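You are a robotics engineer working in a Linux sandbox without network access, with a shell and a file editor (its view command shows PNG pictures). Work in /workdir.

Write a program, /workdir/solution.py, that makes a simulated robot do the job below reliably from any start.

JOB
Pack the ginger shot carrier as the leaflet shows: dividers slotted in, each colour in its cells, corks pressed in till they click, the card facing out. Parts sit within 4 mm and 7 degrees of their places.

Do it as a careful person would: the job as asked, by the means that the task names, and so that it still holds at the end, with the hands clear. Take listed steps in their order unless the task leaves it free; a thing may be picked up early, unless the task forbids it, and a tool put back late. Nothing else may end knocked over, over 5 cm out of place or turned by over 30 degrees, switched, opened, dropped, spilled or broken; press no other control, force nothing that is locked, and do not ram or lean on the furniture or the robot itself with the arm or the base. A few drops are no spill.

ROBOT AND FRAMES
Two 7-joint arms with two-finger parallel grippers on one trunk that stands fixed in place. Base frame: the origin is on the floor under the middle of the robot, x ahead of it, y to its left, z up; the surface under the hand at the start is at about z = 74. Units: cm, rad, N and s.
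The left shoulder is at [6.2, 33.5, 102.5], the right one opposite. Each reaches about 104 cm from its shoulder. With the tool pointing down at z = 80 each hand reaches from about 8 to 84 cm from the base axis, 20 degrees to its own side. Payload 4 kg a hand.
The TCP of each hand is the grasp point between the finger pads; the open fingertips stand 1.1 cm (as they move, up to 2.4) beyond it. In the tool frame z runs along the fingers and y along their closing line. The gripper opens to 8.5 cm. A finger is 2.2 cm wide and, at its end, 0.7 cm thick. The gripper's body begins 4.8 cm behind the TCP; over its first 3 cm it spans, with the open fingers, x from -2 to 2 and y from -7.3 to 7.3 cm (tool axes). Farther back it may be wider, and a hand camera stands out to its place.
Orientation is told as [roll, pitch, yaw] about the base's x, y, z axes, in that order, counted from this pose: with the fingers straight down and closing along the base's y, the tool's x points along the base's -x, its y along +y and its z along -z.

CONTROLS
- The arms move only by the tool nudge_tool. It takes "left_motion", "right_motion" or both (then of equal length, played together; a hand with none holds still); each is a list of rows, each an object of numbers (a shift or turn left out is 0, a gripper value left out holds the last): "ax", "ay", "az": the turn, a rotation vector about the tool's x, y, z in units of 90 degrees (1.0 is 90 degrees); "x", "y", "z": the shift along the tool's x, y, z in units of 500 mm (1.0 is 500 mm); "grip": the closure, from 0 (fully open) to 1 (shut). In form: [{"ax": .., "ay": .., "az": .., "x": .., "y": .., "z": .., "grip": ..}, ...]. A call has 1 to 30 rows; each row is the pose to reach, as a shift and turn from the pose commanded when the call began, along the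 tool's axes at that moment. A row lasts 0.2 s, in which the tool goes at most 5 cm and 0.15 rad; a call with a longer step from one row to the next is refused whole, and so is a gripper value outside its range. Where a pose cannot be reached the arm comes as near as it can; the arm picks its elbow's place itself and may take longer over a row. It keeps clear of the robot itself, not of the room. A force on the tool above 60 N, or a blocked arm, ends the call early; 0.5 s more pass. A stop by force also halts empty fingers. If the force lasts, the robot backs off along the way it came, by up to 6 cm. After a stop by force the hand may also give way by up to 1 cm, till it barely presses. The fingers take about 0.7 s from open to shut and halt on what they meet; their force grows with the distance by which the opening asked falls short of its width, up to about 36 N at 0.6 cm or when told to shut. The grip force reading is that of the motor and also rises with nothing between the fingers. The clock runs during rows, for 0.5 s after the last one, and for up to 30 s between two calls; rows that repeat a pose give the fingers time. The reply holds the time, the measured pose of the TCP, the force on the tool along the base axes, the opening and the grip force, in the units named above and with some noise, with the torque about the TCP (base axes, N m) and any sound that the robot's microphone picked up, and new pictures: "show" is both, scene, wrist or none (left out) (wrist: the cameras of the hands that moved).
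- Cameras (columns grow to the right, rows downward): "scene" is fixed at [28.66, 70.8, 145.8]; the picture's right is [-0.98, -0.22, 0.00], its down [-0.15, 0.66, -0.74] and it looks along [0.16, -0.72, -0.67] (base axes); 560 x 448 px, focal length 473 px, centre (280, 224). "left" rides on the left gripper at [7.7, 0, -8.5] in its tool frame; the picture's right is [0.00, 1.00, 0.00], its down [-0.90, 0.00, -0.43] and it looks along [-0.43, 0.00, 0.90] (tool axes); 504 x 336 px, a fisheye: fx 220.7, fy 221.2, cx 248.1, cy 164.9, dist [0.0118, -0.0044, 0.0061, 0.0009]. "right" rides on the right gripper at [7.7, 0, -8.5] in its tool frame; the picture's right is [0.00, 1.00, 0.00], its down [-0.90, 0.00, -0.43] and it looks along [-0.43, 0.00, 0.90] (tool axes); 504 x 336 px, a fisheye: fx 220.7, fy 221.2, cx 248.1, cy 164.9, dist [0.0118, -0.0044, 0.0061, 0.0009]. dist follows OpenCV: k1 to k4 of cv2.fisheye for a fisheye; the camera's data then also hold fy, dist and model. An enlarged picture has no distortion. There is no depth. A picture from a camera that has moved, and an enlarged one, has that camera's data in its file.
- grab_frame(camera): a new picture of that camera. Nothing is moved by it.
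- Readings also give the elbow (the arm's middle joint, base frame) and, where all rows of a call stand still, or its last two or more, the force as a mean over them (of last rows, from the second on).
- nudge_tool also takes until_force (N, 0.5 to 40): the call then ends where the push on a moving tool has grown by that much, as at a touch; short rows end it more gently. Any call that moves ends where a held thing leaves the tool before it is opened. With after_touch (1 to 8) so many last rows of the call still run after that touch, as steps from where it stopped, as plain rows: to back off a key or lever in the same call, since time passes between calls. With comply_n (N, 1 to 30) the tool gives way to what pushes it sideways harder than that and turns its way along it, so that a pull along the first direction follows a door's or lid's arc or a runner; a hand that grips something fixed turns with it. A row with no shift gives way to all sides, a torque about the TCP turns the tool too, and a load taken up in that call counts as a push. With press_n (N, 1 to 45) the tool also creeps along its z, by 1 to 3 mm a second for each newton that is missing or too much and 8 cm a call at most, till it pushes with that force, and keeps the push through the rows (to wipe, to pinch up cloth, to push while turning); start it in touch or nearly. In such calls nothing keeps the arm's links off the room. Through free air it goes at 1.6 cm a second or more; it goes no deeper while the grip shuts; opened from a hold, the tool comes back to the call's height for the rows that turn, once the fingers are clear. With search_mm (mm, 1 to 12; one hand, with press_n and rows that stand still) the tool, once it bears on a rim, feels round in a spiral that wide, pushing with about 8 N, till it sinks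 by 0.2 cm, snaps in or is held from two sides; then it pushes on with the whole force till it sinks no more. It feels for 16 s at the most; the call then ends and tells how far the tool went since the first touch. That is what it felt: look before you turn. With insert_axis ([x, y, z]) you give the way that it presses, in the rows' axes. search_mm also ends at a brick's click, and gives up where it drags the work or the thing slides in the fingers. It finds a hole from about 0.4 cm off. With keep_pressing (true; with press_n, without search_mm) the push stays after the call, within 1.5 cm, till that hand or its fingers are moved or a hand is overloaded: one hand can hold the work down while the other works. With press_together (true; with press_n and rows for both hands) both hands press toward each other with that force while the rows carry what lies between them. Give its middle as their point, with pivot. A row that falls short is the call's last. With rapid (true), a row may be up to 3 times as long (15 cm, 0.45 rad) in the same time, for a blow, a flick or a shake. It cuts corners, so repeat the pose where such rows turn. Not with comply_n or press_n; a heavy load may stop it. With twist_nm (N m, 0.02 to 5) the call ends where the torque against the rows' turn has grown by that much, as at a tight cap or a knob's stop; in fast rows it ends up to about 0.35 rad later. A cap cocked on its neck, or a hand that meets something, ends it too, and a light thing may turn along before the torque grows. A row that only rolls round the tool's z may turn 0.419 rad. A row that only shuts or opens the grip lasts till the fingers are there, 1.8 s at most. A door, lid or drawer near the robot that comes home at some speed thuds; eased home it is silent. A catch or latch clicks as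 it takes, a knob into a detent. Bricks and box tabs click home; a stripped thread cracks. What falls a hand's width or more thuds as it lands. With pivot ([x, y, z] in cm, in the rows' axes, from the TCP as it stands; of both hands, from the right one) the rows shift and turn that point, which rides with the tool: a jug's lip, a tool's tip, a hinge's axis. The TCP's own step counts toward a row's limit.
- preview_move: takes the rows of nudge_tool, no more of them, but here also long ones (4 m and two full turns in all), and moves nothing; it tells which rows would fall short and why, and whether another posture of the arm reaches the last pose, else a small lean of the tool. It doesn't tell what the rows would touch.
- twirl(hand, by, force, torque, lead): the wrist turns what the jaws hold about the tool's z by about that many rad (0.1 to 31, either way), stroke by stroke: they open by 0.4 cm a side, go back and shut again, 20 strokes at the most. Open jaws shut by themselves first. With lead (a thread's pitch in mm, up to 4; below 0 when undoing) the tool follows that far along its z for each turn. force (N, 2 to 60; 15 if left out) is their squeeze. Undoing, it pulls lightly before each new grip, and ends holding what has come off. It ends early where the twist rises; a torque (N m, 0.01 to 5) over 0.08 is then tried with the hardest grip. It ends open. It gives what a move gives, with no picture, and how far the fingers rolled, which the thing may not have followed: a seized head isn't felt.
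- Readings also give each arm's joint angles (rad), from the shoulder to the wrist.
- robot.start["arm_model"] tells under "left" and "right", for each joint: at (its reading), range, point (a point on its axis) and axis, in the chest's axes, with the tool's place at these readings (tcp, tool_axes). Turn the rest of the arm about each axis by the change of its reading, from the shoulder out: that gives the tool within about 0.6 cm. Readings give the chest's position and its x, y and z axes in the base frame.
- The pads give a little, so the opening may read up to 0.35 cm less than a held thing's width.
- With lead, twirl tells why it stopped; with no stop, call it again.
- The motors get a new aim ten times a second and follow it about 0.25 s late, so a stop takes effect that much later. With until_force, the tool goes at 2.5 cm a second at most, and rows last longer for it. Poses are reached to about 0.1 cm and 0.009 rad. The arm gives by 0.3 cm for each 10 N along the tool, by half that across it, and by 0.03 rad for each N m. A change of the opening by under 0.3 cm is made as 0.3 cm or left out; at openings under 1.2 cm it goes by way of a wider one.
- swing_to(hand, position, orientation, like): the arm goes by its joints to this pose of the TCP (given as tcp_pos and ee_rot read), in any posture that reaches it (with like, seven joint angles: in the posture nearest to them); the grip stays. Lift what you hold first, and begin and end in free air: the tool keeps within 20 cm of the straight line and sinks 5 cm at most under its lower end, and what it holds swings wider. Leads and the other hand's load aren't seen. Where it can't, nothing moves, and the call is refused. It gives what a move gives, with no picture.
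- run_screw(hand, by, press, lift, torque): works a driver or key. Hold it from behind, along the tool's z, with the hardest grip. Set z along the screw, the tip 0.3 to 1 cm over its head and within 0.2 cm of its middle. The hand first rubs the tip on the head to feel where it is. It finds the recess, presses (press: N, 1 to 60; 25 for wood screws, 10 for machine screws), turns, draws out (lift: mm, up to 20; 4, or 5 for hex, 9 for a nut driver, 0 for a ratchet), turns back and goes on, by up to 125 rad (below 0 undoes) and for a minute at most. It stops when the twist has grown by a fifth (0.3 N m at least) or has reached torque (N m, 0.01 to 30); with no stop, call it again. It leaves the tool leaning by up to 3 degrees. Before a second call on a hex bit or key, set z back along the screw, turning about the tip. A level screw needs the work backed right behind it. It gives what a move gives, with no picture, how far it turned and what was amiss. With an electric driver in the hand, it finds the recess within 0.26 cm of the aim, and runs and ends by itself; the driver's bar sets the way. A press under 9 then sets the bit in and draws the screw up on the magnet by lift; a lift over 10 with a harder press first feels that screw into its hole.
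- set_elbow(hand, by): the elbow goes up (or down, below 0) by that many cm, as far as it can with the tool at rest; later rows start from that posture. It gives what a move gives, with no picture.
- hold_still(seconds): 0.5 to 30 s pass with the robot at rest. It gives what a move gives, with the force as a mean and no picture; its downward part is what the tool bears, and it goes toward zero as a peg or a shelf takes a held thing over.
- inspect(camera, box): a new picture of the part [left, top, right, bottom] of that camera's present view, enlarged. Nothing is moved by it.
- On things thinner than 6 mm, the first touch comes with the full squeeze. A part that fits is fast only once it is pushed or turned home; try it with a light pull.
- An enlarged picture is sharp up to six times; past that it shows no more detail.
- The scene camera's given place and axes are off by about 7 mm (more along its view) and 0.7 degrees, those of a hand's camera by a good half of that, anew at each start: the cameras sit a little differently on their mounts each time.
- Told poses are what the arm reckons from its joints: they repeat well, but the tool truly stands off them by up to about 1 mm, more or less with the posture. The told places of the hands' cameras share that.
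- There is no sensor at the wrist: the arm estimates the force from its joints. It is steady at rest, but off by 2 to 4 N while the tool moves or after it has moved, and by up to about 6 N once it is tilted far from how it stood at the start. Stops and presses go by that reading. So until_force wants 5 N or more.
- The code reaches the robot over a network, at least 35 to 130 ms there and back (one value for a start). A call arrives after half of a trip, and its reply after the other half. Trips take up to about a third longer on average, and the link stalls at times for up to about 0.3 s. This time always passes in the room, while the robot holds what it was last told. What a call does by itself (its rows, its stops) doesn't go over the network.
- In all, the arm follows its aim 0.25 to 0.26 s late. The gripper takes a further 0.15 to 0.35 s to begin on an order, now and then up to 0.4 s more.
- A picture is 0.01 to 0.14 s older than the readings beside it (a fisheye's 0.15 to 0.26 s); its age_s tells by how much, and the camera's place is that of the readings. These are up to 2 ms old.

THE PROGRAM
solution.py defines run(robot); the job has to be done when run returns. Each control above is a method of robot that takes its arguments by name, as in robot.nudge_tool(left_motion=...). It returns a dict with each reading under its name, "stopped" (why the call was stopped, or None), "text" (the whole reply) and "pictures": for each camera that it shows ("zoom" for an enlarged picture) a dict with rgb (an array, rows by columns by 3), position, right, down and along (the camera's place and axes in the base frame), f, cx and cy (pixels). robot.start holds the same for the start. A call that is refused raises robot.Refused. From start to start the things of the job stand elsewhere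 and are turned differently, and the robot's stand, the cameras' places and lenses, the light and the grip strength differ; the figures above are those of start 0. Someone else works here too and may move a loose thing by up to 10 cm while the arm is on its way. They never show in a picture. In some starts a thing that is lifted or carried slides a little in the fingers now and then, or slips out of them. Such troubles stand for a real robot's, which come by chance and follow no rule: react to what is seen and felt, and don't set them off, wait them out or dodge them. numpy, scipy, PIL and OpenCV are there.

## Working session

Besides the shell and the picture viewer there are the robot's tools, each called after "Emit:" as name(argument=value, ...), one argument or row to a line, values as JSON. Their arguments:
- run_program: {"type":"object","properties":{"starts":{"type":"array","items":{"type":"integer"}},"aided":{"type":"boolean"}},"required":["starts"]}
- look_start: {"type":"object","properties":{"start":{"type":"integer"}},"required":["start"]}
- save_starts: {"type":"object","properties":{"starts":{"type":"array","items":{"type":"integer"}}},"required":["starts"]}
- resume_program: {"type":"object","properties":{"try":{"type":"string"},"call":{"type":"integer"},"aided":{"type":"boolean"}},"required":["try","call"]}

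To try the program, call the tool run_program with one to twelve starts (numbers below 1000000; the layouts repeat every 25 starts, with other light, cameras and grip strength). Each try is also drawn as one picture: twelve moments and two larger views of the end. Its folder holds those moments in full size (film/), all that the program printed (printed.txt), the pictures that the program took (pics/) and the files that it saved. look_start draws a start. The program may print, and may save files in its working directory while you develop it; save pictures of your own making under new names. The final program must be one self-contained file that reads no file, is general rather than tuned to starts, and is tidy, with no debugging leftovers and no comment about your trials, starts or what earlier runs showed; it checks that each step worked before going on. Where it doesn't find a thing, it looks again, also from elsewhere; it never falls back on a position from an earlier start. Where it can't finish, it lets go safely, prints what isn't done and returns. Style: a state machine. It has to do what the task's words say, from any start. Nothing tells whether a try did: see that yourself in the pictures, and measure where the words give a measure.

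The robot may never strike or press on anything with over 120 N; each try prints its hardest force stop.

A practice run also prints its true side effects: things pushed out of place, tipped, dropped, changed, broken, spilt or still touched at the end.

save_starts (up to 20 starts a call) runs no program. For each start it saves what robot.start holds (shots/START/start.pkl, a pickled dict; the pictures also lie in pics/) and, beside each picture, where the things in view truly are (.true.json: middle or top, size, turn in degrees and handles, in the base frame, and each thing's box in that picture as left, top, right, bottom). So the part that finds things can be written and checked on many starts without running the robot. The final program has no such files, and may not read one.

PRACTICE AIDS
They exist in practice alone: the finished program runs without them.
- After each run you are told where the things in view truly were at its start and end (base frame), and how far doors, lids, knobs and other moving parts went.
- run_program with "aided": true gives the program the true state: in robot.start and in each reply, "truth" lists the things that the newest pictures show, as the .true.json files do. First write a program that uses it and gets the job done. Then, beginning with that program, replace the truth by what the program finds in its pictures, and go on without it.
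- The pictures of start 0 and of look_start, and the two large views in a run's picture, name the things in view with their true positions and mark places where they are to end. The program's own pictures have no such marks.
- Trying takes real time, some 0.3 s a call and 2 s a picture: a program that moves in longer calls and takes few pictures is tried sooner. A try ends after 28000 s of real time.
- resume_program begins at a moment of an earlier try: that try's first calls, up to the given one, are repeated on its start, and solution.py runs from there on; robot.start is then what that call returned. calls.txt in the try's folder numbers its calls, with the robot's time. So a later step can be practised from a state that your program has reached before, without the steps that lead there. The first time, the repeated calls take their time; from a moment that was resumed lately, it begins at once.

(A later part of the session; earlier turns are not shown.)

```bash
cd /workdir/dev && cat src/f_plan.py
```

```text
# ---------------------------------------------------------------------------- planning

STEEPEST = 1.0            # the most that a hand leans near the table
HOVER = 6.0               # how far above its grasp a hand stops to look
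PLANNING_MARGIN = 0.18    # from the joints' limits: the real elbow may go elsewhere than foreseen
SPARE_OPENINGS = (1.6, 0.9)
FACE_GRIPS = {            # how deep a plate is taken, and how far from its middle: the best first
    SHORT: (2.2, (1.5, 0, 3, -1.5, -3)), HANDLE: (2.2, (-1.5, -3, 0, 3, -4)), CARD: (0.9, (2, 0, -2))}
EDGE_GRIPS = {            # the heights of the two edges that are pinched, and how far from the middle
    SHORT: (0, SHORT_HEIGHT, 3.9), HANDLE: (11.0, 12.45, 1.5)}
HAND_OVER_POSE = np.array([48.0, 22.0, 100.0, 0.0, 0.0, np.pi])     # of the left hand, before it presents a divider
PRESENTING = np.array([0.0, -20.4, 0.0, np.pi / 2, 0.0, 0.0])
GIVER_ROOM = box((-2.25, 2.25), (-9, 9), (-30, 4))                  # what the other hand keeps out of
YAW_CHANGES = np.array(sorted(np.arange(-5, 7) * np.pi / 6, key=abs))


def hand_balls(opening):
    """Balls (x, y, z, radius) in the tool's frame that cover the hand, the bulky parts with room to spare."""
    tip, half = fingertip(opening), opening / 2
    finger = [(x, half + out, tip - up, radius) for up, out, radius, width in (
        (0.35, 0.35, 0.36, 0.8), (1.0, 0.42, 0.43, 0.75), (1.8, 0.55, 0.56, 0.6), (2.6, 0.7, 0.7, 0.5),
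        (3.4, 0.8, 0.8, 0.4), (4.3, 1.6, 1.0, 0.5), (5.2, 2.2, 1.05, 0.7), (5.2, 0.6, 1.0, 1.0))
        for x in (-width, 0, width)]
    finger += [(x, y, z, 1.3) for x in (-0.8, 0.8) for z in (-4.6, -6.2, -7.8)
               for y in (1.0, 3.0, 5.0 + opening / 7.5)]
    body = [(0, 0, z, 4.3) for z in range(-11, -18, -3)] + [(0, 0, z, 5.5) for z in range(-22, -35, -4)]
    body += [(8.2, 0, -9.9, 2.4), (5.5, 0, -11.5, 2.2)] + [(-4.6, y, z, 1.9) for y in (-1, 1) for z in (-9.3, -11.7)]
    body += [(x, y, -15.4, 2.6) for x in (4.5, 6.8) for y in (-3.2, 0, 3.2)]
    return np.array(finger + [(x, -y, z, r) for x, y, z, r in finger] + body)


def held_balls(shape, hold):
    """Points on a held part, as balls in the tool's frame."""
    points = np.vstack([along_lines(hull, np.roll(hull, -1, axis=0), 1.5)[0] for hull in shape.hulls])
    return np.c_[hold(points), np.zeros(len(points))]


def clearance(balls, poses, solids, enough=3.0):
    """The least gap between the solids and the balls, which ride on the tool through the poses."""
    centres = np.vstack([tool_frame(pose)(balls[:, :3]) for pose in poses])
    return gap_between(centres, np.tile(balls[:, 3], len(poses)), solids, enough)


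def gap_between(centres, radii, solids, enough=3.0):
    for solid in solids:
        near = np.linalg.norm(centres - solid.frame.p, axis=1) - radii < np.linalg.norm(solid.half) + enough
        if near.any():
            enough = min(enough, (solid.distance(centres[near]) - radii[near]).min())
    return enough


@dataclass
class Grasp:
    hold: Frame           # the part's frame in the tool's
    pose: np.ndarray
    way_in: np.ndarray    # the shift from where the hand stops to look to the pose
    width: float
    opening: float
    cost: float

    @property
    def release(self):
        return min(self.opening, self.width + 0.9)


@dataclass
class Plan:
    arm: Arm
    part: Part
    grasp: Grasp
    goal: Frame = None        # where the part is to be let go; None if the other hand is to take it
    goal_yaw: float = 0.0     # of the hand, with its winding
    packs: bool = False       # whether the goal is the part's place in the crate


def signed_tilt(frame, yaw):
    """How far a frame's z leans toward the direction `yaw`."""
    return np.arctan2(frame.R[:2, 2] @ (np.cos(yaw), np.sin(yaw)), frame.R[2, 2])


def round_grasps(part, ground, pitches):
    """Ways to take a bottle or a cork across its axis, with the fingers closing level."""
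    axis = part.frame.R[:, 2]
    if abs(axis[2]) > 0.995:
        yaws, variants = np.linspace(0, 2 * np.pi, 24, endpoint=False), [(0, 0), (0.5, 0), (-0.5, 0)]
    else:
        yaws, variants = np.arctan2(axis[1], axis[0]) + np.array([0, np.pi]), [(0, 0), (0, 0.35), (0, 0.6)]
    if part.shape is CORK:
        height, depth, width = 1.9, 0.65, 2 * CAP_RADIUS
    elif axis[2] > 0.9:
        height, depth, width = *((8.8, 0.7) if any(pitches) else (8.5, 0.9)), 2 * NECK_RADIUS
    else:
        height, depth, width = 4.2, 0.9, 2 * BOTTLE_RADIUS
    contact = part.frame(height * Z)
    for yaw, pitch, spare, (shift, less) in itertools.product(yaws, pitches, SPARE_OPENINGS, variants):
        pose = np.r_[contact + shift * turn(yaw * Z)[:, 0], 0, pitch, yaw]
        pose[:3] += (depth - less - fingertip(width)) * tool_frame(pose).R[:, 2]
        lowest = contact[2] - (depth - less) * np.cos(pitch) - 1.1 * abs(np.sin(pitch))
        pose[2] += max(0, ground + 0.22 - lowest)
        yield Grasp(tool_frame(pose).inverse() @ part.frame, pose, -HOVER * Z, width, width + spare,
                    abs(pitch) + 0.3 * (spare < 1) + 2 * (less + abs(shift)))


def face_grasps(part, pitches):
    """Ways to take a plate by its faces, from its top."""
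    half_width, _, top = part.shape.hulls[0].max(0)
    depth, shifts = FACE_GRIPS[part.shape]
    for side, pitch, shift, spare in itertools.product(SIGNS, pitches, shifts, SPARE_OPENINGS):
        tool = tool_frame(np.array([0, side * shift, top, 0, pitch, side * np.pi / 2]))
        tool = tool @ Frame((depth - fingertip(2 * half_width)) * Z)
        yield Grasp(tool.inverse(), tool_pose(part.frame @ tool), -HOVER * part.frame.R[:, 2], 2 * half_width,
                    2 * half_width + spare, abs(pitch) + 0.3 * (spare < 1) + abs(shift - shifts[0]) / 3)


def edge_grasps(part, arm):
    """Ways to pinch a lying divider by two of its edges, so that its top is up once the arm presents it."""
    low, high, aside = EDGE_GRIPS[part.shape]
    width = high - low
    for side, slant, depth in itertools.product(SIGNS, (0, -0.2, 0.2), np.arange(-0.15, 0.7, 0.05)):
        closing = arm.mirror[1] * part.frame.R @ turn(slant * Y) @ Z
        down = unit(closing[2] * closing - Z)
        beyond = depth + abs(slant) * width / 2 - fingertip(width)
        tool = Frame(part.frame((0, side * aside, low + width / 2)) + beyond * down,
                     np.c_[np.cross(closing, down), closing, down])
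        yield Grasp(tool.inverse() @ part.frame, tool_pose(tool), HOVER * down, width, width + 1.1,
                    40 * abs(slant) - 10 * depth)


class Planner:
    """Finds grasps and routes that keep the hand and the arm clear of the scene."""

    def __init__(self, arms):
        self.arms, self.scene = arms, None
        self.robot_solids = {arm: [] for arm in arms}
        for arm in arms:
            parked = PARK_POSE * arm.mirror
            _, _, points = arm.chain.forward(np.array(PARK_POSTURE))
            column = rod(points[1] - 30 * Z, points[1], 6.5)
            body = [rod(points[1], points[3], 9), rod(points[3], points[5], 9), rod(points[5], parked[:3] + 8 * Z, 11)]
            for other in arms:
                self.robot_solids[other] += [column] + body * (other is not arm)

    def solids(self, arm, without=None):
        return self.robot_solids[arm] + (self.scene.solids(without) if self.scene else [])

    def route(self, start, goal, balls, solids, shoulder=None):
        """Waypoints up, across and down; given a shoulder, the ways up and down slant toward it where it is far.

        The way across lies above the height of a bottle, since loose things may have been moved.
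        """
        if np.linalg.norm((goal - start)[:2]) < 1.5 and np.abs(goal - start)[3:].max() < 0.15:
            return [goal]
        floor = self.scene.origin.p[2] + BOTTLE_HEIGHT + 1 if self.scene else 0
        lows = [pose[2] + max(0, floor - (tool_frame(pose)(balls[:, :3])[:, 2] - balls[:, 3]).min())
                for pose in (start, goal)]
        for height in min(lows) + np.arange(0, 36, 2.0):
            legs = []
            for pose, low in zip((start, goal), lows):
                top = moved(pose, (max(height, low) - pose[2]) * Z)
                inward = np.zeros(3) if shoulder is None else (shoulder - pose[:3]) * (1, 1, 0)
                pull = np.clip(np.linalg.norm(inward) - 54, 0, 10)
                legs.append([moved(pose, min(3.2, top[2] - pose[2]) * Z), moved(top, pull * unit(inward))] if pull else [top])
            way = legs[0] + legs[1][::-1]
            poses = [way[0]] + [pose for leg in zip(way, way[1:]) for pose in steps(*leg, 2.0)]
            if clearance(balls, poses, solids, 1.3) > 1.2:
                return [pose for before, pose in zip([start] + way, way + [goal]) if not np.allclose(before, pose)]
        return None

    def follow(self, arm, joints, waypoints, solids, margin):
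        """The arm's joints at the end of the waypoints; None if it can't follow them or its forearm isn't clear."""
        forearm = []
        for start, goal in zip(waypoints, waypoints[1:]):
            for pose in steps(start, goal, 7.0, 0.25):
                joints = arm.chain.track(joints, tool_frame(pose), margin)
                if joints is None:
                    return None
                forearm.append(np.linspace(*arm.chain.forward(joints)[2][[3, 5]], 5))
        centres = np.vstack(forearm)
        return joints if gap_between(centres, np.full(len(centres), 6.0), solids, 1.0) > 0 else None

    def travel(self, arm, start, joints, goal, balls, solids, beyond=(), margin=0.05):
        """Waypoints to a pose, in whichever winding of the wrist gets there and on by the changes `beyond`."""
        change = wrap(goal[5] - start[5])
        yaws = start[5] + np.array([change, change - 2 * np.pi * np.sign(change)])
        for yaw, shoulder in itertools.product(yaws, (None, arm.chain.points[1])):
            if abs(joints[6] - arm.mirror[5] * (yaw - start[5])) > 4.2:
                continue
            wound = np.r_[goal[:5], yaw]
            waypoints = self.route(start, wound, balls, solids, shoulder)
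            if waypoints is None:
                continue
            onward = [moved(wound, change) for change in beyond]
            end = self.follow(arm, joints, [start, *waypoints, *onward], solids, margin)
            if end is not None:
                return waypoints, end
        return None, None

    def grasps(self, part, pitches):
        if part.shape in PLATES:
            return face_grasps(part, pitches)
        return round_grasps(part, float(self.scene.ground(part.middle)), pitches)

    def clear_grasps(self, arm, part, grasps, yaw_now):
        """Those of the grasps that the hand can come down to, the best first and no two alike."""
        solids = [solid for solid in self.solids(arm, part) if solid.distance(part.middle[None])[0] < 45]
        rated, given = [], []
        for grasp in grasps:
            balls = hand_balls(grasp.opening)
            if grasp.width > 5:      # wide fingers reach farther as they close
                balls = np.vstack([balls, hand_balls(grasp.width)])
            gap = clearance(balls, [grasp.pose], solids, 1.5)
            if gap > 0.12 and -tool_frame(grasp.pose).R[2, 2] > np.cos(STEEPEST + 0.01):
                grasp.cost += 0.4 * (1.5 - gap) ** 2 + 0.05 * abs(wrap(grasp.pose[5] - yaw_now))
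                rated.append(grasp)
        for grasp in sorted(rated, key=lambda grasp: grasp.cost):
            if any((np.abs(grasp.pose - pose) < np.repeat([1.2, 0.01], 3)).all() for pose in given):
                continue
            way_in = [moved(grasp.pose, -share * grasp.way_in) for share in np.arange(0.15, 2.3, 0.25)]
            if clearance(hand_balls(grasp.opening), way_in, solids, 0.2) > 0.12:
                given.append(grasp.pose)
                yield grasp

    def reach(self, arm, start, joints, grasp):
        """The grasp as the wrist winds to it, and the joints there; None if it is out of reach."""
        waypoints, joints = self.travel(arm, start, joints, moved(grasp.pose, -grasp.way_in), hand_balls(grasp.opening),
                                        self.solids(arm), [grasp.way_in], PLANNING_MARGIN)
        return waypoints and (replace(grasp, pose=np.r_[grasp.pose[:5], waypoints[-1][5]]), joints)

    def deliver(self, arm, part, grasp, joints, goal, rise):
        """The hand's pose and the joints with the part at a goal; None if there is no clear way."""
        solids = self.solids(arm, part)
        pose = tool_pose(goal @ grasp.hold.inverse())
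        way_down = [moved(pose, height * Z) for height in np.arange(0, rise + 8, 1.5)]
        if clearance(hand_balls(grasp.release), way_down, solids, 0.2) < 0.05:
            return None
        balls = np.vstack([hand_balls(grasp.width), held_balls(part.shape, grasp.hold)])
        waypoints, joints = self.travel(arm, grasp.pose, joints, moved(pose, rise * Z), balls, solids,
                                        [-rise * Z, 4 * Z], PLANNING_MARGIN)
        return waypoints and (moved(waypoints[-1], (4 - rise) * Z), joints)

    def packing(self, arm, part, place, giver=None):
        """A plan that takes a standing part to its place in the crate, maybe out of a giver's hand."""
        target = self.scene.crate.frame @ place.frame.shifted(place.drop * Z)
        for pitches in ((0,), (-0.3, 0.3, -0.55, 0.55)):
            grasps = [grasp for grasp in self.grasps(part, pitches) if not giver
                      or clearance(hand_balls(grasp.opening), [grasp.pose], [GIVER_ROOM.within(giver.frame)]) > 0]
            for grasp in itertools.islice(self.clear_grasps(arm, part, grasps, arm.aim[5]), 24):
                reached = self.reach(arm, arm.aim, arm.joints, grasp)
                if not reached:
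                    continue
                grasp, joints = reached
                if part.shape in PLATES:
                    goals = [target] + [target @ placed((0, 0, 0), np.pi)] * (part.shape is not CARD)
                    goals.sort(key=lambda goal: abs(wrap(goal.yaw - part.frame.yaw)))
                else:
                    outward = self.scene.crate.frame.yaw + np.pi * (place.frame.p[0] > 0)
                    goals = [Frame(target.p, self.righted(grasp, yaw, 0.0)[0]) for yaw in (outward, outward + np.pi)]
                for goal in goals:
                    if end := self.deliver(arm, part, grasp, joints, goal, place.rise):
                        return Plan(arm, part, grasp, goal, end[0][5], True)
        return None

    def handing_over(self, arm, part):
        """A plan that pinches a lying divider and presents it to the other hand."""
        for grasp in self.clear_grasps(arm, part, edge_grasps(part, arm), arm.aim[5]):
            if reached := self.reach(arm, arm.aim, arm.joints, grasp):
                grasp, joints = reached
                balls = np.vstack([hand_balls(grasp.width), held_balls(part.shape, grasp.hold)])
                if self.travel(arm, grasp.pose, joints, HAND_OVER_POSE * arm.mirror, balls, self.solids(arm, part),
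                               [PRESENTING * arm.mirror], PLANNING_MARGIN)[0]:
                    return Plan(arm, part, grasp)
        return None

    @staticmethod
    def righted(grasp, yaw, tilt):
        """A held part's axes with the hand at a yaw and pitched till the part has that tilt; and that pitch."""
        now = signed_tilt(tool_frame(grasp.pose) @ grasp.hold, grasp.pose[5])
        pitch = min((grasp.pose[4] + wrap(s * tilt - now) for s in SIGNS), key=abs)
        return tool_frame(np.array([0, 0, 0, 0, pitch, yaw])).R @ grasp.hold.R, pitch

    def free_spots(self, arm, part, away_from=None):
        """Spots on the board with room round them and handy for the arm, the best first."""
        scene = self.scene
        spots = scene.origin(ground_grid((-15, 11), (-36, 37), 2.0))
        room = np.min([solid.distance(spots + 0.7 * Z) for other in scene.parts(part) for solid in other.solids]
                      + [RACK.within(scene.origin).distance(spots)], axis=0)
        if away_from is not None:
            room = np.minimum(room, np.linalg.norm((spots - away_from)[:, :2], axis=1) - 6)
        span = np.linalg.norm((spots - arm.chain.points[1])[:, :2], axis=1)
        scores = (np.minimum(room, 11) - 0.4 * np.maximum(np.abs(span - 44) - 6, 0)
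                  - 0.08 * np.linalg.norm(spots - part.middle, axis=1))
        scores[room < part.radius * (part.frame.tilt > 0.5) + 3.5] = -np.inf
        return [spots[i] for i in itertools.islice(peaks(spots, scores, -99, 5.0), 8)]

    def setting_down(self, arm, part, tilt, away_from=None):
        """A plan that sets a bottle or cork on a free spot with the given tilt, from where it can be taken on."""
        spots = self.free_spots(arm, part, away_from)
        for grasp in itertools.islice(self.turning_grasps(arm, part, tilt, arm.aim[5]), 8):
            reached = self.reach(arm, arm.aim, arm.joints, grasp)
            if not reached:
                continue
            grasp, joints = reached
            for spot, change in itertools.product(spots, YAW_CHANGES):
                laid = resting(part.shape, spot + 0.05 * Z, turned=self.righted(grasp, grasp.pose[5] + change, tilt)[0])
                end = self.deliver(arm, part, grasp, joints, laid.frame, 2.0)
                if end and (tilt < 0.1 or self.can_turn(arm, part, laid, *end)):
                    return Plan(arm, part, grasp, laid.frame, end[0][5], False)
        return None

    def turning_grasps(self, arm, part, tilt, yaw_now):
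        """The clear grasps from which the hand can bring a part to a tilt without leaning too far."""
        half = abs(part.frame.tilt - tilt) / 2
        pitches = sorted({round(s * half + extra, 2) for s in SIGNS for extra in (0, -0.2, 0.2, -0.45, 0.45)})
        grasps = self.grasps(part, [pitch for pitch in pitches if abs(pitch) <= STEEPEST])
        rated = [(max(abs(grasp.pose[4]), abs(self.righted(grasp, 0, tilt)[1])), grasp)
                 for grasp in self.clear_grasps(arm, part, grasps, yaw_now)]
        rated.sort(key=lambda pair: 3 * pair[0] + pair[1].cost - abs(pair[1].pose[4]))
        return [grasp for lean, grasp in rated if lean <= STEEPEST]

    def can_turn(self, arm, part, laid, pose, joints):
        """Whether the part, once it lies so, can be taken for its next turn toward upright."""
        kept, part.frame = part.frame, laid.frame
        options = self.turning_grasps(arm, part, tilts_for(part)[0], pose[5])[:3]
        possible = any(self.reach(arm, pose, joints, grasp) for grasp in options)
        part.frame = kept
        return possible


def tilts_for(part):
    """How to set a part down: a quarter turn nearer to upright, or else as it is."""
    quarters = round(part.frame.tilt / (np.pi / 2))
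    return [quarter * np.pi / 2 for quarter in (quarters - 1, quarters) if quarter >= 0]
```

```bash
cd /workdir/dev && sed -n 1,300p src/g_job.py
```

```text
# ---------------------------------------------------------------------------- the job

BOARD_HEIGHT = 75.0       # roughly; the crate tells it exactly
SURVEY_HEIGHT = 30.0      # of the hand over the board: above the leaflet and all else
ENTRY_GAP = 0.5           # a part is lined up this far above where it enters
IN_HAND = [0.1, 0.04, 0.4, 0.003, 0.04, 0.003]    # spreads for `fit`: a part slides down along the pads and swings
PINCHED = [0.3, 0.03, 0.15, 0.1, 0.1, 0.003]      # the same for a divider that is held by its edges
ENTRY_OFFSETS = [(0, 0), (0, 0), (0, 0.08), (0, -0.08), (0.07, 0), (-0.07, 0), (0, 0.16), (0, -0.16)]   # across, along
CALIBRATION_SIGHTS = [    # the left hand's yaw, pitch and roll, and how far it stands to its own side
    (0.1, 0, 0, 24), (0.1, 0, 0.25, 0), (0.1, -0.3, -0.2, 0), (0.3, 0, 0, -15), (1.57, 0.1, 0, 0),
    (3.1, -0.1, 0, 0), (3.1, 0, 0, 24)]
SLIPPED = "the held thing left"


@dataclass(eq=False)
class Place:
    shape: Shape
    frame: Frame              # of the packed part, in the crate's axes
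    depth: float              # how far the part goes in
    seat: "Place" = None      # a cork's bottle
    drop: float = 0.0         # the part is let go this far above its place
    ahead: float = 0.0        # its hold is measured this far in front of the crate, over the bare board
    part: Part = None
    tries: int = 0

    @property
    def rise(self):
        return self.depth - self.drop + (2.0 if self.seat else ENTRY_GAP + 0.7)


def leaflet_places():
    """The places in the leaflet's order. Ginger stands on the left, seen from the card's side."""
    floor = CRATE_FLOOR * Z
    shorts = [Place(SHORT, placed(floor + s * CELL / 2 * Y, np.pi / 2), CRATE_TOP - CRATE_FLOOR) for s in SIGNS]
    bottles = [Place(shape, Frame(floor + CELL * (row * X + column * Y)), SHORT_HEIGHT)
               for shape, column in zip(BOTTLES, (1, 0, -1)) for row in (0.5, -0.5)]
    corks = [Place(CORK, bottle.frame.shifted((BOTTLE_HEIGHT - PLUG_LENGTH) * Z), PLUG_LENGTH, bottle)
             for bottle in bottles]
    card = Place(CARD, Frame((HOLDER_X, 0, HOLDER_LEDGE)), HOLDER_TOP - HOLDER_LEDGE, drop=1.75, ahead=1.6)
    return [*shorts, Place(HANDLE, Frame(floor), SHORT_HEIGHT), *bottles, *corks, card]


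def apart(shape, one, other):
    """How far any point of a shape lies between two of its frames."""
    return np.linalg.norm(one(shape.hulls[0]) - other(shape.hulls[0]), axis=1).max()


def in_place(part, nominal):
    middle = part.shape.hulls[0].mean(0)
    return np.linalg.norm(part.frame(middle) - nominal(middle)) < 0.4 and part.frame.tilt < 0.1


class State(enum.Enum):
    FIND_CRATE = enum.auto()
    SURVEY = enum.auto()
    SEARCH = enum.auto()
    STUDY = enum.auto()
    CHOOSE = enum.auto()
    GRASP = enum.auto()
    HAND_OVER = enum.auto()
    CARRY = enum.auto()
    SET_DOWN = enum.auto()
    INSERT = enum.auto()
    PRESS = enum.auto()
    PUT_BACK = enum.auto()
    FOLLOW_CRATE = enum.auto()
    CHECK = enum.auto()
    FINISH = enum.auto()
    DONE = enum.auto()


class Slipped(Exception):
    """The held part has left the fingers."""


class Packer:
    """The state machine: each state is a method of its name that returns the next state."""

    def __init__(self, robot):
        readings = dict(robot.start)
        self.robot = robot
        self.arms = [Arm(robot, side, readings) for side in ("left", "right")]
        self.planner = Planner(self.arms)
        self.places = leaflet_places()
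        self.scene = None
        self.busy = None          # the arm that isn't parked
        self.plan = None
        self.hold = None          # the held part's frame in the tool's
        self.way_back = None      # the hand's pose that returns that part to where it was
        self.views, self.barren = [], []      # the last survey or search, and the spots ruled out in it
        self.lost_at = None
        self.surveys = 0

    def run(self):
        state = State.FIND_CRATE
        while state is not State.DONE:
            try:
                state = getattr(self, state.name.lower())()
            except Slipped:
                state = self.after_slip()

    @property
    def place(self):
        return next((place for place in self.places if not place.part), None)

    # ---- moving

    def park(self, arm):
        """Take an arm out of the way, and put its elbow back up."""
        parked = PARK_POSE * arm.mirror
        waypoints, _ = self.planner.travel(arm, arm.aim, arm.joints, parked, hand_balls(arm.opening),
                                           self.planner.solids(arm))
        stop = arm.move(*waypoints or [moved(arm.aim, max(parked[2] - arm.aim[2], 0) * Z)])
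        if stop or np.abs(wrap(arm.joints - PARK_POSTURE)).max() > 0.5:
            arm.reset_posture()
        self.busy = None

    def go(self, arm, pose, beyond=(), opening=None):
        """Travel to a pose by a clear route, if there is one that lets the arm go on by the shifts `beyond`."""
        part = self.plan.part if self.hold else None
        balls = hand_balls(opening or arm.opening)
        if part:
            balls = np.vstack([balls, held_balls(part.shape, self.hold)])
        waypoints, _ = self.planner.travel(arm, arm.aim, arm.joints, pose, balls,
                                           self.planner.solids(arm, part), beyond)
        if not waypoints:
            return False
        if self.busy not in (arm, None):
            self.park(self.busy)
        self.busy = arm
        if len(waypoints) > 1 and np.allclose(waypoints[0][:2], arm.aim[:2]):
            self.checked(arm.move(waypoints.pop(0), stride=2.0 if part else 4.8))
        return not self.checked(arm.move(*waypoints, opening=opening, stride=3.5 if part else 4.8, settle=True))

    def checked(self, stop):
        """The reason for a stop, unless it is that the held part is gone."""
        if self.hold and (SLIPPED in (stop or "") or self.plan.arm.opening < self.plan.grasp.width / 2 - 0.2):
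            raise Slipped
        return stop

    def arms_for(self, point):
        return sorted(self.arms, key=lambda arm: np.linalg.norm(point - arm.chain.points[1]) - 8 * (arm is self.busy))

    def sight(self, arm, poses, target, radius):
        """A picture of a target from the first of the poses that the arm can get to, or None."""
        for pose in poses:
            way_down = [moved(pose, height * Z) for height in range(0, 16, 2)]
            if clearance(hand_balls(arm.opening), way_down, self.planner.solids(arm)) > 1.5 and self.go(arm, pose):
                return arm.look(target, radius)
        return None

    def look_round(self, target, radius, distance, facing=None):
        """Pictures of a spot from several sides; if it can be, with the hand's yaw near `facing`."""
        for arm, farther in itertools.product(self.arms_for(target), (0, 7)):
            yaws = (arm.aim[5] if facing is None else facing) + YAW_CHANGES
            views = [self.sight(arm, [arm.sight_pose(target, distance + farther, yaw, pitch, roll) for yaw in yaws],
                                target, radius) for pitch, roll in ((0.1, 0.3), (0.1, -0.3), (-0.35, 0))]
            views = [view for view in views if view]
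            if len(views) > 1:
                return views
        return []

    # ---- finding things

    def find_crate(self):
        """Find the crate, and calibrate each hand's camera on it."""
        for arm in self.arms:
            arm.move(moved(arm.aim, max(PARK_POSE[2] - arm.aim[2], 0) * Z))
        for arm in sorted(self.arms, key=lambda arm: -abs(arm.aim[1])):
            arm.reset_posture()
        crate, views = None, []
        for arm, (x, y) in itertools.product(self.arms, ((48, 20), (48, -2), (60, 10), (36, 10))):
            if not crate and self.go(arm, np.array([x, y, PARK_POSE[2], 0, 0, np.pi / 2]) * arm.mirror):
                views.append(arm.look(np.array([x, 0, BOARD_HEIGHT]), 28))
                crate = find_crate(views, BOARD_HEIGHT) if len(views) > 1 else None
        if not crate:
            return State.FINISH
        left, right = self.arms
        crate = self.calibrate(left, crate)
        right.offset = self.calibrate(right, crate).frame.p - crate.frame.p
        right.aim = moved(right.aim, -right.offset)
        self.scene = self.planner.scene = Scene(crate)
        return State.SURVEY

    def calibrate(self, arm, crate):
        """Fit the crate and the mounting of the arm's camera to pictures from several sides."""
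        middle, side = crate.frame(3 * Z), arm.mirror[5]
        views = [self.sight(arm, [moved(arm.sight_pose(middle, 26, side * yaw, pitch, side * roll), side * shift * Y)
                                  for shift in (aside, aside + 5)], middle, 11.5)
                 for yaw, pitch, roll, aside in CALIBRATION_SIGHTS]
        views = [view for view in views if view]
        for reach in (1.5, 0.2):
            crate = fit(crate, views, [2, 2, 1, 1e-4, 1e-4, 0.1], reach, calibrate=True)
        return crate

    def survey(self):
        """Look over the whole table, each time from other places."""
        origin, views = self.scene.origin, []
        yaw, shift = np.pi / 2 + (0, -1.0, 1.0)[self.surveys % 3], (0, 7, -4)[self.surveys % 3]
        for arm in sorted(self.arms, key=lambda arm: arm is not self.busy):
            for index, across in enumerate((-2, 12, 26, 40, 54)):
                row = origin((0, arm.mirror[1] * (across + shift), 0))
                stations = [np.array([x, row[1] + 3 * arm.mirror[1], row[2] + SURVEY_HEIGHT, 0, 0, yaw * arm.mirror[5]])
                            for x in ((46, 38), (58, 52, 44))[index % 2]]
                if any(self.go(arm, station) for station in stations):
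                    views += [arm.look(row + ahead * X, 17) for ahead in (-5, 20)]
        self.surveys += 1
        if not self.scene.leaflet:
            self.scene.find_leaflet(views)
        self.scene.drop_absent(views)
        self.views, self.barren = views, []
        return State.STUDY

    def search(self):
        """Look round the spot where a part was lost."""
        self.views, self.barren = self.look_round(self.lost_at, 16, 30), []
        self.scene.drop_absent(self.views)
        return State.STUDY

    def study(self):
        """Take stock, and look closely at one part that seems not to stand upright."""
        scene = self.scene
        scene.take_stock(self.views, self.barren)
        doubtful = [part for part in scene.loose if not part.studied]
        if not doubtful:
            complete = all(scene.missing(shape) <= 0 for shape in STOCK)
            self.surveys *= not complete
            return State.CHOOSE if complete or self.surveys >= 3 else State.SURVEY
        spot = doubtful[0].middle
        views = self.look_round(spot, doubtful[0].radius + 4, 21)
        scene.loose = [part for part in scene.loose if part.studied]
        scene.take_stock(views)
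        for part in scene.loose:
            part.studied |= np.linalg.norm(part.middle - spot) < part.radius + 2
        self.barren.append(spot)
        return State.STUDY

    def lose(self, part):
        """Give a part up as gone from where it was."""
        self.scene.loose = [other for other in self.scene.loose if other is not part]
        self.lost_at = part.middle
        self.lost_at[2] = self.scene.ground(self.lost_at) + 2
        return State.SEARCH

    def after_slip(self):
        arm, part = self.plan.arm, self.plan.part
        print(f"The {part.shape.name} slipped out of the fingers.")
        part.frame, self.hold = arm.frame @ self.hold, None
        arm.move(moved(arm.aim, 8 * Z))
        return self.lose(part)

    # ---- packing

    def choose(self):
        """Plan how to fill the next place: at once, or by first turning or moving a part."""
        place = self.place
        if not place or place.tries >= 12:
            return State.FINISH
        place.tries += 1
        for _ in range(2):
            self.plan = next((plan for plan in self.plans_for(place) if plan), None)
            if self.plan:
                return State.GRASP
            if self.busy:
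                self.park(self.busy)
        return State.SURVEY if place.tries < 3 else State.FINISH

    def plans_for(self, place):
        """Plans toward filling a place, the most direct first; None for each that doesn't work out."""
        planner, scene = self.planner, self.scene
        parts = [part for part in scene.loose if part.shape is place.shape]
        parts.sort(key=lambda part: np.linalg.norm(part.middle - scene.crate.middle))
        yield from self.plans_with(parts, place)
        for part in parts:
            near = [other for other in scene.loose if other.shape not in PLATES
                    and 0 < np.linalg.norm(other.middle - part.middle) < 15]
            near.sort(key=lambda other: np.linalg.norm(other.middle - part.middle))
            for count, other in enumerate(near, 1):
                loose, scene.loose = scene.loose, [kept for kept in scene.loose if kept not in near[:count]]
                in_the_way = any(self.plans_with([part], place))
                scene.loose = loose
                if in_the_way:
                    yield from (planner.setting_down(arm, other, tilt, part.middle)
                                for tilt in tilts_for(other) for arm in self.arms_for(other.middle))

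    def plans_with(self, parts, place):
        """Plans that pack one of the parts, else that turn one toward upright, else that carry one to more room."""
        pairs = [(arm, part) for part in parts for arm in self.arms_for(part.middle)]
        leaning = STEEPEST if place.shape in PLATES else 0.3
        yield from (self.planner.packing(arm, part, place) for arm, part in pairs if part.frame.tilt < leaning)
        if place.shape in DIVIDERS:
            yield from (self.planner.handing_over(arm, part) for arm, part in pairs if part.frame.tilt > 0.6)
        elif place.shape is not CARD:
            for step in (0, 1):
                yield from (self.planner.setting_down(arm, part, tilt)
                            for arm, part in pairs for tilt in tilts_for(part)[step:step + 1])

    def grasp(self):
```

```bash
cd /workdir/dev && sed -n 300,560p src/g_job.py
```

```text
    def grasp(self):
        plan = self.plan
        if not self.approach():
            self.park(plan.arm)
            return State.CHOOSE
        if not self.take():
            return self.lose(plan.part)
        return State.CARRY if plan.goal else State.HAND_OVER

    def approach(self):
        grasp = self.plan.grasp
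        return self.go(self.plan.arm, moved(grasp.pose, -grasp.way_in), [grasp.way_in], grasp.opening)

    def take(self):
        """Come down round the part, looking twice that it is still there, and close; says whether it is held."""
        arm, part, grasp = self.plan.arm, self.plan.part, self.plan.grasp
        hover = arm.aim.copy()
        pose = np.r_[grasp.pose[:3], hover[3:]]
        for guards in ({"until_force": 6}, {}):
            seen = self.scene.refit(part, [arm.look(part.middle, part.radius + 1.5)])
            shift = seen.middle - part.middle
            pose = moved(pose, shift)
            gone = seen.match < 0.75 * SURE[part.shape] or np.linalg.norm(shift) > 0.8
            if gone or arm.move(pose, settle=True, **guards):
                arm.move(hover)
                return False
            part.frame = seen.frame if part.frame.tilt % np.pi > 0.1 else part.frame.shifted(shift)
        arm.grip(0)
        if not -0.45 < arm.opening - grasp.width < 0.3 or arm.opening < 0.05:
            arm.grip(grasp.opening)
            arm.move(hover)
            return False
        # The fingers centre what they close on.
        hold, middle = arm.frame.inverse() @ part.frame, part.shape.hulls[0].mean(0)
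        self.hold = grasp.hold = hold.shifted((grasp.hold(middle) - hold(middle))[1] * Y)
        self.way_back = arm.pose
        return True

    def hand_over(self):
        """Hold a pinched divider upright in the air, and take it by its faces with the other hand."""
        pinch, giver, part = self.plan, self.plan.arm, self.plan.part
        taker = next(arm for arm in self.arms if arm is not giver)
        stood_up = placed(np.r_[part.middle[:2], part.lowest], part.frame.yaw)
        if not self.go(giver, HAND_OVER_POSE * giver.mirror, [PRESENTING * giver.mirror]):
            return State.PUT_BACK
        waiting = giver.aim
        if not self.checked(giver.move(moved(waiting, PRESENTING * giver.mirror), stride=3.5, settle=True)):
            part.frame = giver.frame @ self.hold
            view = giver.look(part.middle, part.radius + 1.5)
            part.frame = self.scene.refit(part, [view], PINCHED, about=view.tool).frame
            pinched = self.hold, self.way_back
            self.plan, self.hold, self.busy = self.planner.packing(taker, part, self.place, giver), None, taker
            if self.plan and self.approach() and self.take():
                giver.grip(pinch.grasp.opening)
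                giver.move(moved(giver.aim, -HOVER * giver.frame.R[:, 2]), waiting)
                self.park(giver)
                self.way_back, self.busy = tool_pose(stood_up @ self.hold.inverse()), taker
                return State.CARRY
            self.park(taker)
            self.plan, (self.hold, self.way_back), self.busy = pinch, pinched, giver
        self.checked(giver.move(waiting, stride=3.5))
        return State.PUT_BACK

    def carry(self):
        plan, arm = self.plan, self.plan.arm
        rise = self.place.rise if plan.packs else 2.0
        pose = tool_pose(plan.goal.shifted(rise * Z) @ self.hold.inverse(), plan.goal_yaw)
        if not self.go(arm, pose, [-rise * Z]):
            return State.PUT_BACK
        return State.INSERT if plan.packs else State.SET_DOWN

    def measure_hold(self, views):
        """See how the part sits in the fingers, starting from where it last clearly slid to."""
        part, grasp, tool = self.plan.part, self.plan.grasp, views[0].tool
        pads = placed(tool(1.5 * Z), tool.yaw)
        for _ in range(3):
            part.frame = tool @ grasp.hold
            seen = self.scene.refit(part, views, IN_HAND, 0.7, about=pads, finest=0.06)
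            if seen.match < SURE[part.shape]:
                break
            self.hold = tool.inverse() @ seen.frame
            if apart(part.shape, self.hold, grasp.hold) < 0.35:
                break
            grasp.hold = self.hold
        part.frame = tool @ self.hold

    def release(self, lift):
        arm, part = self.plan.arm, self.plan.part
        part.frame, self.hold = arm.frame @ self.hold, None
        arm.grip(self.plan.grasp.release)
        arm.move(moved(arm.aim, lift * Z), stride=2.0, settle=True)

    def set_down(self):
        """Lower the part onto the board at the planned tilt and let go."""
        plan, arm, part = self.plan, self.plan.arm, self.plan.part
        self.measure_hold([arm.look(arm.frame(self.hold.p), part.radius + 2)])
        grasp = replace(plan.grasp, hold=self.hold, pose=arm.aim)
        goal = Part(part.shape, plan.goal)
        turned = self.planner.righted(grasp, arm.aim[5], plan.goal.tilt)[0]
        laid = resting(part.shape, np.r_[goal.middle[:2], goal.lowest], turned=turned)
        pose = tool_pose(laid.frame @ self.hold.inverse(), arm.aim[5])
        self.checked(arm.move(moved(pose, 0.6 * Z), stride=1.0))
        self.checked(arm.move(moved(pose, -0.15 * Z), stride=0.15, until_force=5))
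        self.release(HOVER)
        part.frame = laid.frame
        seen = self.scene.refit(part, [arm.look(part.middle, part.radius + 1.5)])
        part.frame = seen.frame
        return State.CHOOSE if seen.match > SURE[part.shape] + 0.1 else self.lose(part)

    def seated_frame(self, views):
        """Where the held part belongs, as these views have it; None if they don't show the crate where it was."""
        scene, place, part = self.scene, self.place, self.plan.part
        if place.seat:
            bottle = scene.refit(place.seat.part, views, [0.2, 0.2, 0.02, 1e-3, 1e-3, 1e-3], 0.5, finest=0.06)
            if bottle.match < 0.75 * SURE[bottle.shape]:
                return None
            spot = bottle.frame((BOTTLE_HEIGHT - PLUG_LENGTH) * Z)
        else:
            crate = scene.refit(scene.crate, views, [0.2, 0.2, 0.04, 1e-4, 1e-4, 0.01], 0.5, finest=0.06)
            if crate.match < SURE[CRATE]:
                return None
            scene.move_crate(crate.frame)
            target = scene.crate.frame @ place.frame
            if part.shape in PLATES:
                return target @ placed((0, 0, 0), np.pi * (abs(wrap(target.yaw - part.frame.yaw)) > np.pi / 2))
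            spot = target.p
        return Frame(spot, turn(np.cross(part.frame.R[:, 2], Z)) @ part.frame.R)

    def look_at_work(self):
        """Pictures of the held part and what lies under it; of a plate, also of its nearer corner."""
        arm, shape = self.plan.arm, self.plan.part.shape
        frame = arm.frame @ self.hold
        if shape not in PLATES:
            return [arm.look(frame(Z), 4 if shape is CORK else 7)]
        corner = max(shape.hulls[0][shape.hulls[0][:, 2] == 0], key=lambda point: self.hold(point)[0])
        return [arm.look(frame(corner), 3), arm.look(frame(2 * Z), 12)]

    def line_up(self, height, offset):
        """Bring the held part over its place, or that far beside it.

        Gives the hand's height with the part seated, or None if the place isn't seen.
        """
        arm, place = self.plan.arm, self.place
        tolerance = 0.025 if place.shape in PLATES else 0.06
        if place.ahead:
            self.checked(arm.move(moved(arm.aim, self.scene.crate.frame.R @ (-place.ahead * X)), settle=True))
        for look in range(1 if place.ahead else 3):
            views = self.look_at_work()
            self.measure_hold(views)
            target = self.seated_frame(views)
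            if not target:
                return None
            seated = tool_pose(target @ Frame((*offset, 0)) @ self.hold.inverse(), arm.aim[5])
            goal = moved(seated, height * Z)
            error = tool_frame(goal)(self.hold.p) - arm.frame(self.hold.p)
            if look and np.abs(error[:2]).max() < 1.6 * tolerance and abs(goal[5] - arm.pose[5]) < tolerance / 6:
                break
            self.checked(arm.home_in(goal, self.hold.p, tolerance))
        return seated[2]

    def insert(self):
        """Line the part up, lower it by feel, and let go once it is seated."""
        arm, place = self.plan.arm, self.place
        arm.clicked = False
        for offset in ENTRY_OFFSETS:
            seated = self.line_up(place.depth + (1.5 if place.seat else ENTRY_GAP), offset)
            if seated is None:
                break
            above = arm.pose
            if self.push_home(seated):
                self.release(HOVER)
                return State.PRESS if place.seat else State.CHECK
            self.checked(arm.move(moved(above, 0.7 * Z), stride=1.0, settle=True))
        return State.PUT_BACK

    def sink_to(self, height, force, stride=0.5):
        """Lower the hand to a height; says whether it got there without a push of that force."""
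        arm = self.plan.arm
        return not self.checked(arm.move(np.r_[arm.pose[:2], height, arm.pose[3:]], stride=stride, until_force=force))

    def push_home(self, height):
        """Lower the lined-up part till the hand is at that height; says whether it is then seated."""
        arm, place = self.plan.arm, self.place
        if place.shape is CORK:
            self.sink_to(height, 9, 0.2)
            return arm.pose[2] < height + 0.9
        if place.shape in PLATES:
            entry = height + (place.depth if place.shape is CARD else CRATE_TOP - CRATE_FLOOR)
            if not self.sink_to(entry - 0.9, 6, 0.15):
                return False
            if place.shape is CARD:
                return True
            before = self.hold
            self.measure_hold(self.look_at_work())
            if apart(place.shape, before, self.hold) > 0.5:
                return False
        if not self.sink_to(height + 0.6, 10):
            return False
        self.sink_to(height - 0.8, 6, 0.15)
        return True

    def press(self):
        """Press the cork till it clicks, with the shut fingertips: in a grip it would slide."""
        arm, cork = self.plan.arm, self.plan.part
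        arm.grip(0)
        touch = np.r_[cork.frame(CORK_HEIGHT * Z) + fingertip(0) * Z, 0, 0, arm.aim[5]]
        above = moved(touch, HOVER * Z)
        arm.move(above, moved(touch, Z), settle=True)
        self.sink_to(touch[2] - 0.5, 6, 0.3)
        for force in (30, 36, 44):
            if not arm.clicked:
                arm.press(force)
        arm.move(above, stride=2.0, settle=True)
        return State.CHECK if arm.clicked else self.lose(cork)

    def put_back(self):
        """Return a part that can't be packed to where it was taken from."""
        arm, part = self.plan.arm, self.plan.part
        if self.go(arm, moved(self.way_back, 3 * Z)):
            self.checked(arm.home_in(np.r_[moved(self.way_back, 2 * Z)[:5], arm.aim[5]], self.hold.p, 0.03))
        self.sink_to(self.way_back[2], 6, 0.3)
        self.release(HOVER)
        self.lose(part)
        return State.FOLLOW_CRATE

    def follow_crate(self):
        self.scene.follow_crate(self.look_round(self.scene.crate.middle, 19, 34))
        return State.SEARCH

    def check(self):
        """See that the part sits in its place: from above and, if in doubt, from other sides."""
        scene, place, part = self.scene, self.place, self.plan.part
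        nominal = scene.crate.frame @ place.frame
        part.frame = Frame(np.r_[part.frame.p[:2], nominal.p[2]], nominal.R)
        for doubt in (False, True):
            if doubt or part.shape in PLATES:
                views = self.look_round(part.middle, part.radius + 2, 24, nominal.yaw if part.shape in PLATES else None)
            else:
                views = [self.plan.arm.look(part.middle, part.radius + 1.5)]
            seen = scene.refit(part, views, [0.15, 0.15, 0.1 + 0.4 * doubt, 0.02, 0.02, 0.02], 0.5)
            if seen.match > SURE[part.shape] and in_place(seen, nominal):
                part.frame = Frame(np.r_[seen.frame.p[:2], nominal.p[2]], nominal.R)
                scene.loose.remove(part)
                scene.packed.append(part)
                place.part = part
                return State.CHOOSE
        return self.lose(part)

    def finish(self):
        """Let go, take the hands clear and say how the job stands."""
        if self.hold:
            self.release(HOVER)
        if self.busy:
            self.park(self.busy)
        undone = [place.shape.name for place in self.places if not place.part]
        print("Not packed: " + ", ".join(undone) if undone else "The carrier is packed.")
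        return State.DONE


def run(robot):
    Packer(robot).run()
```

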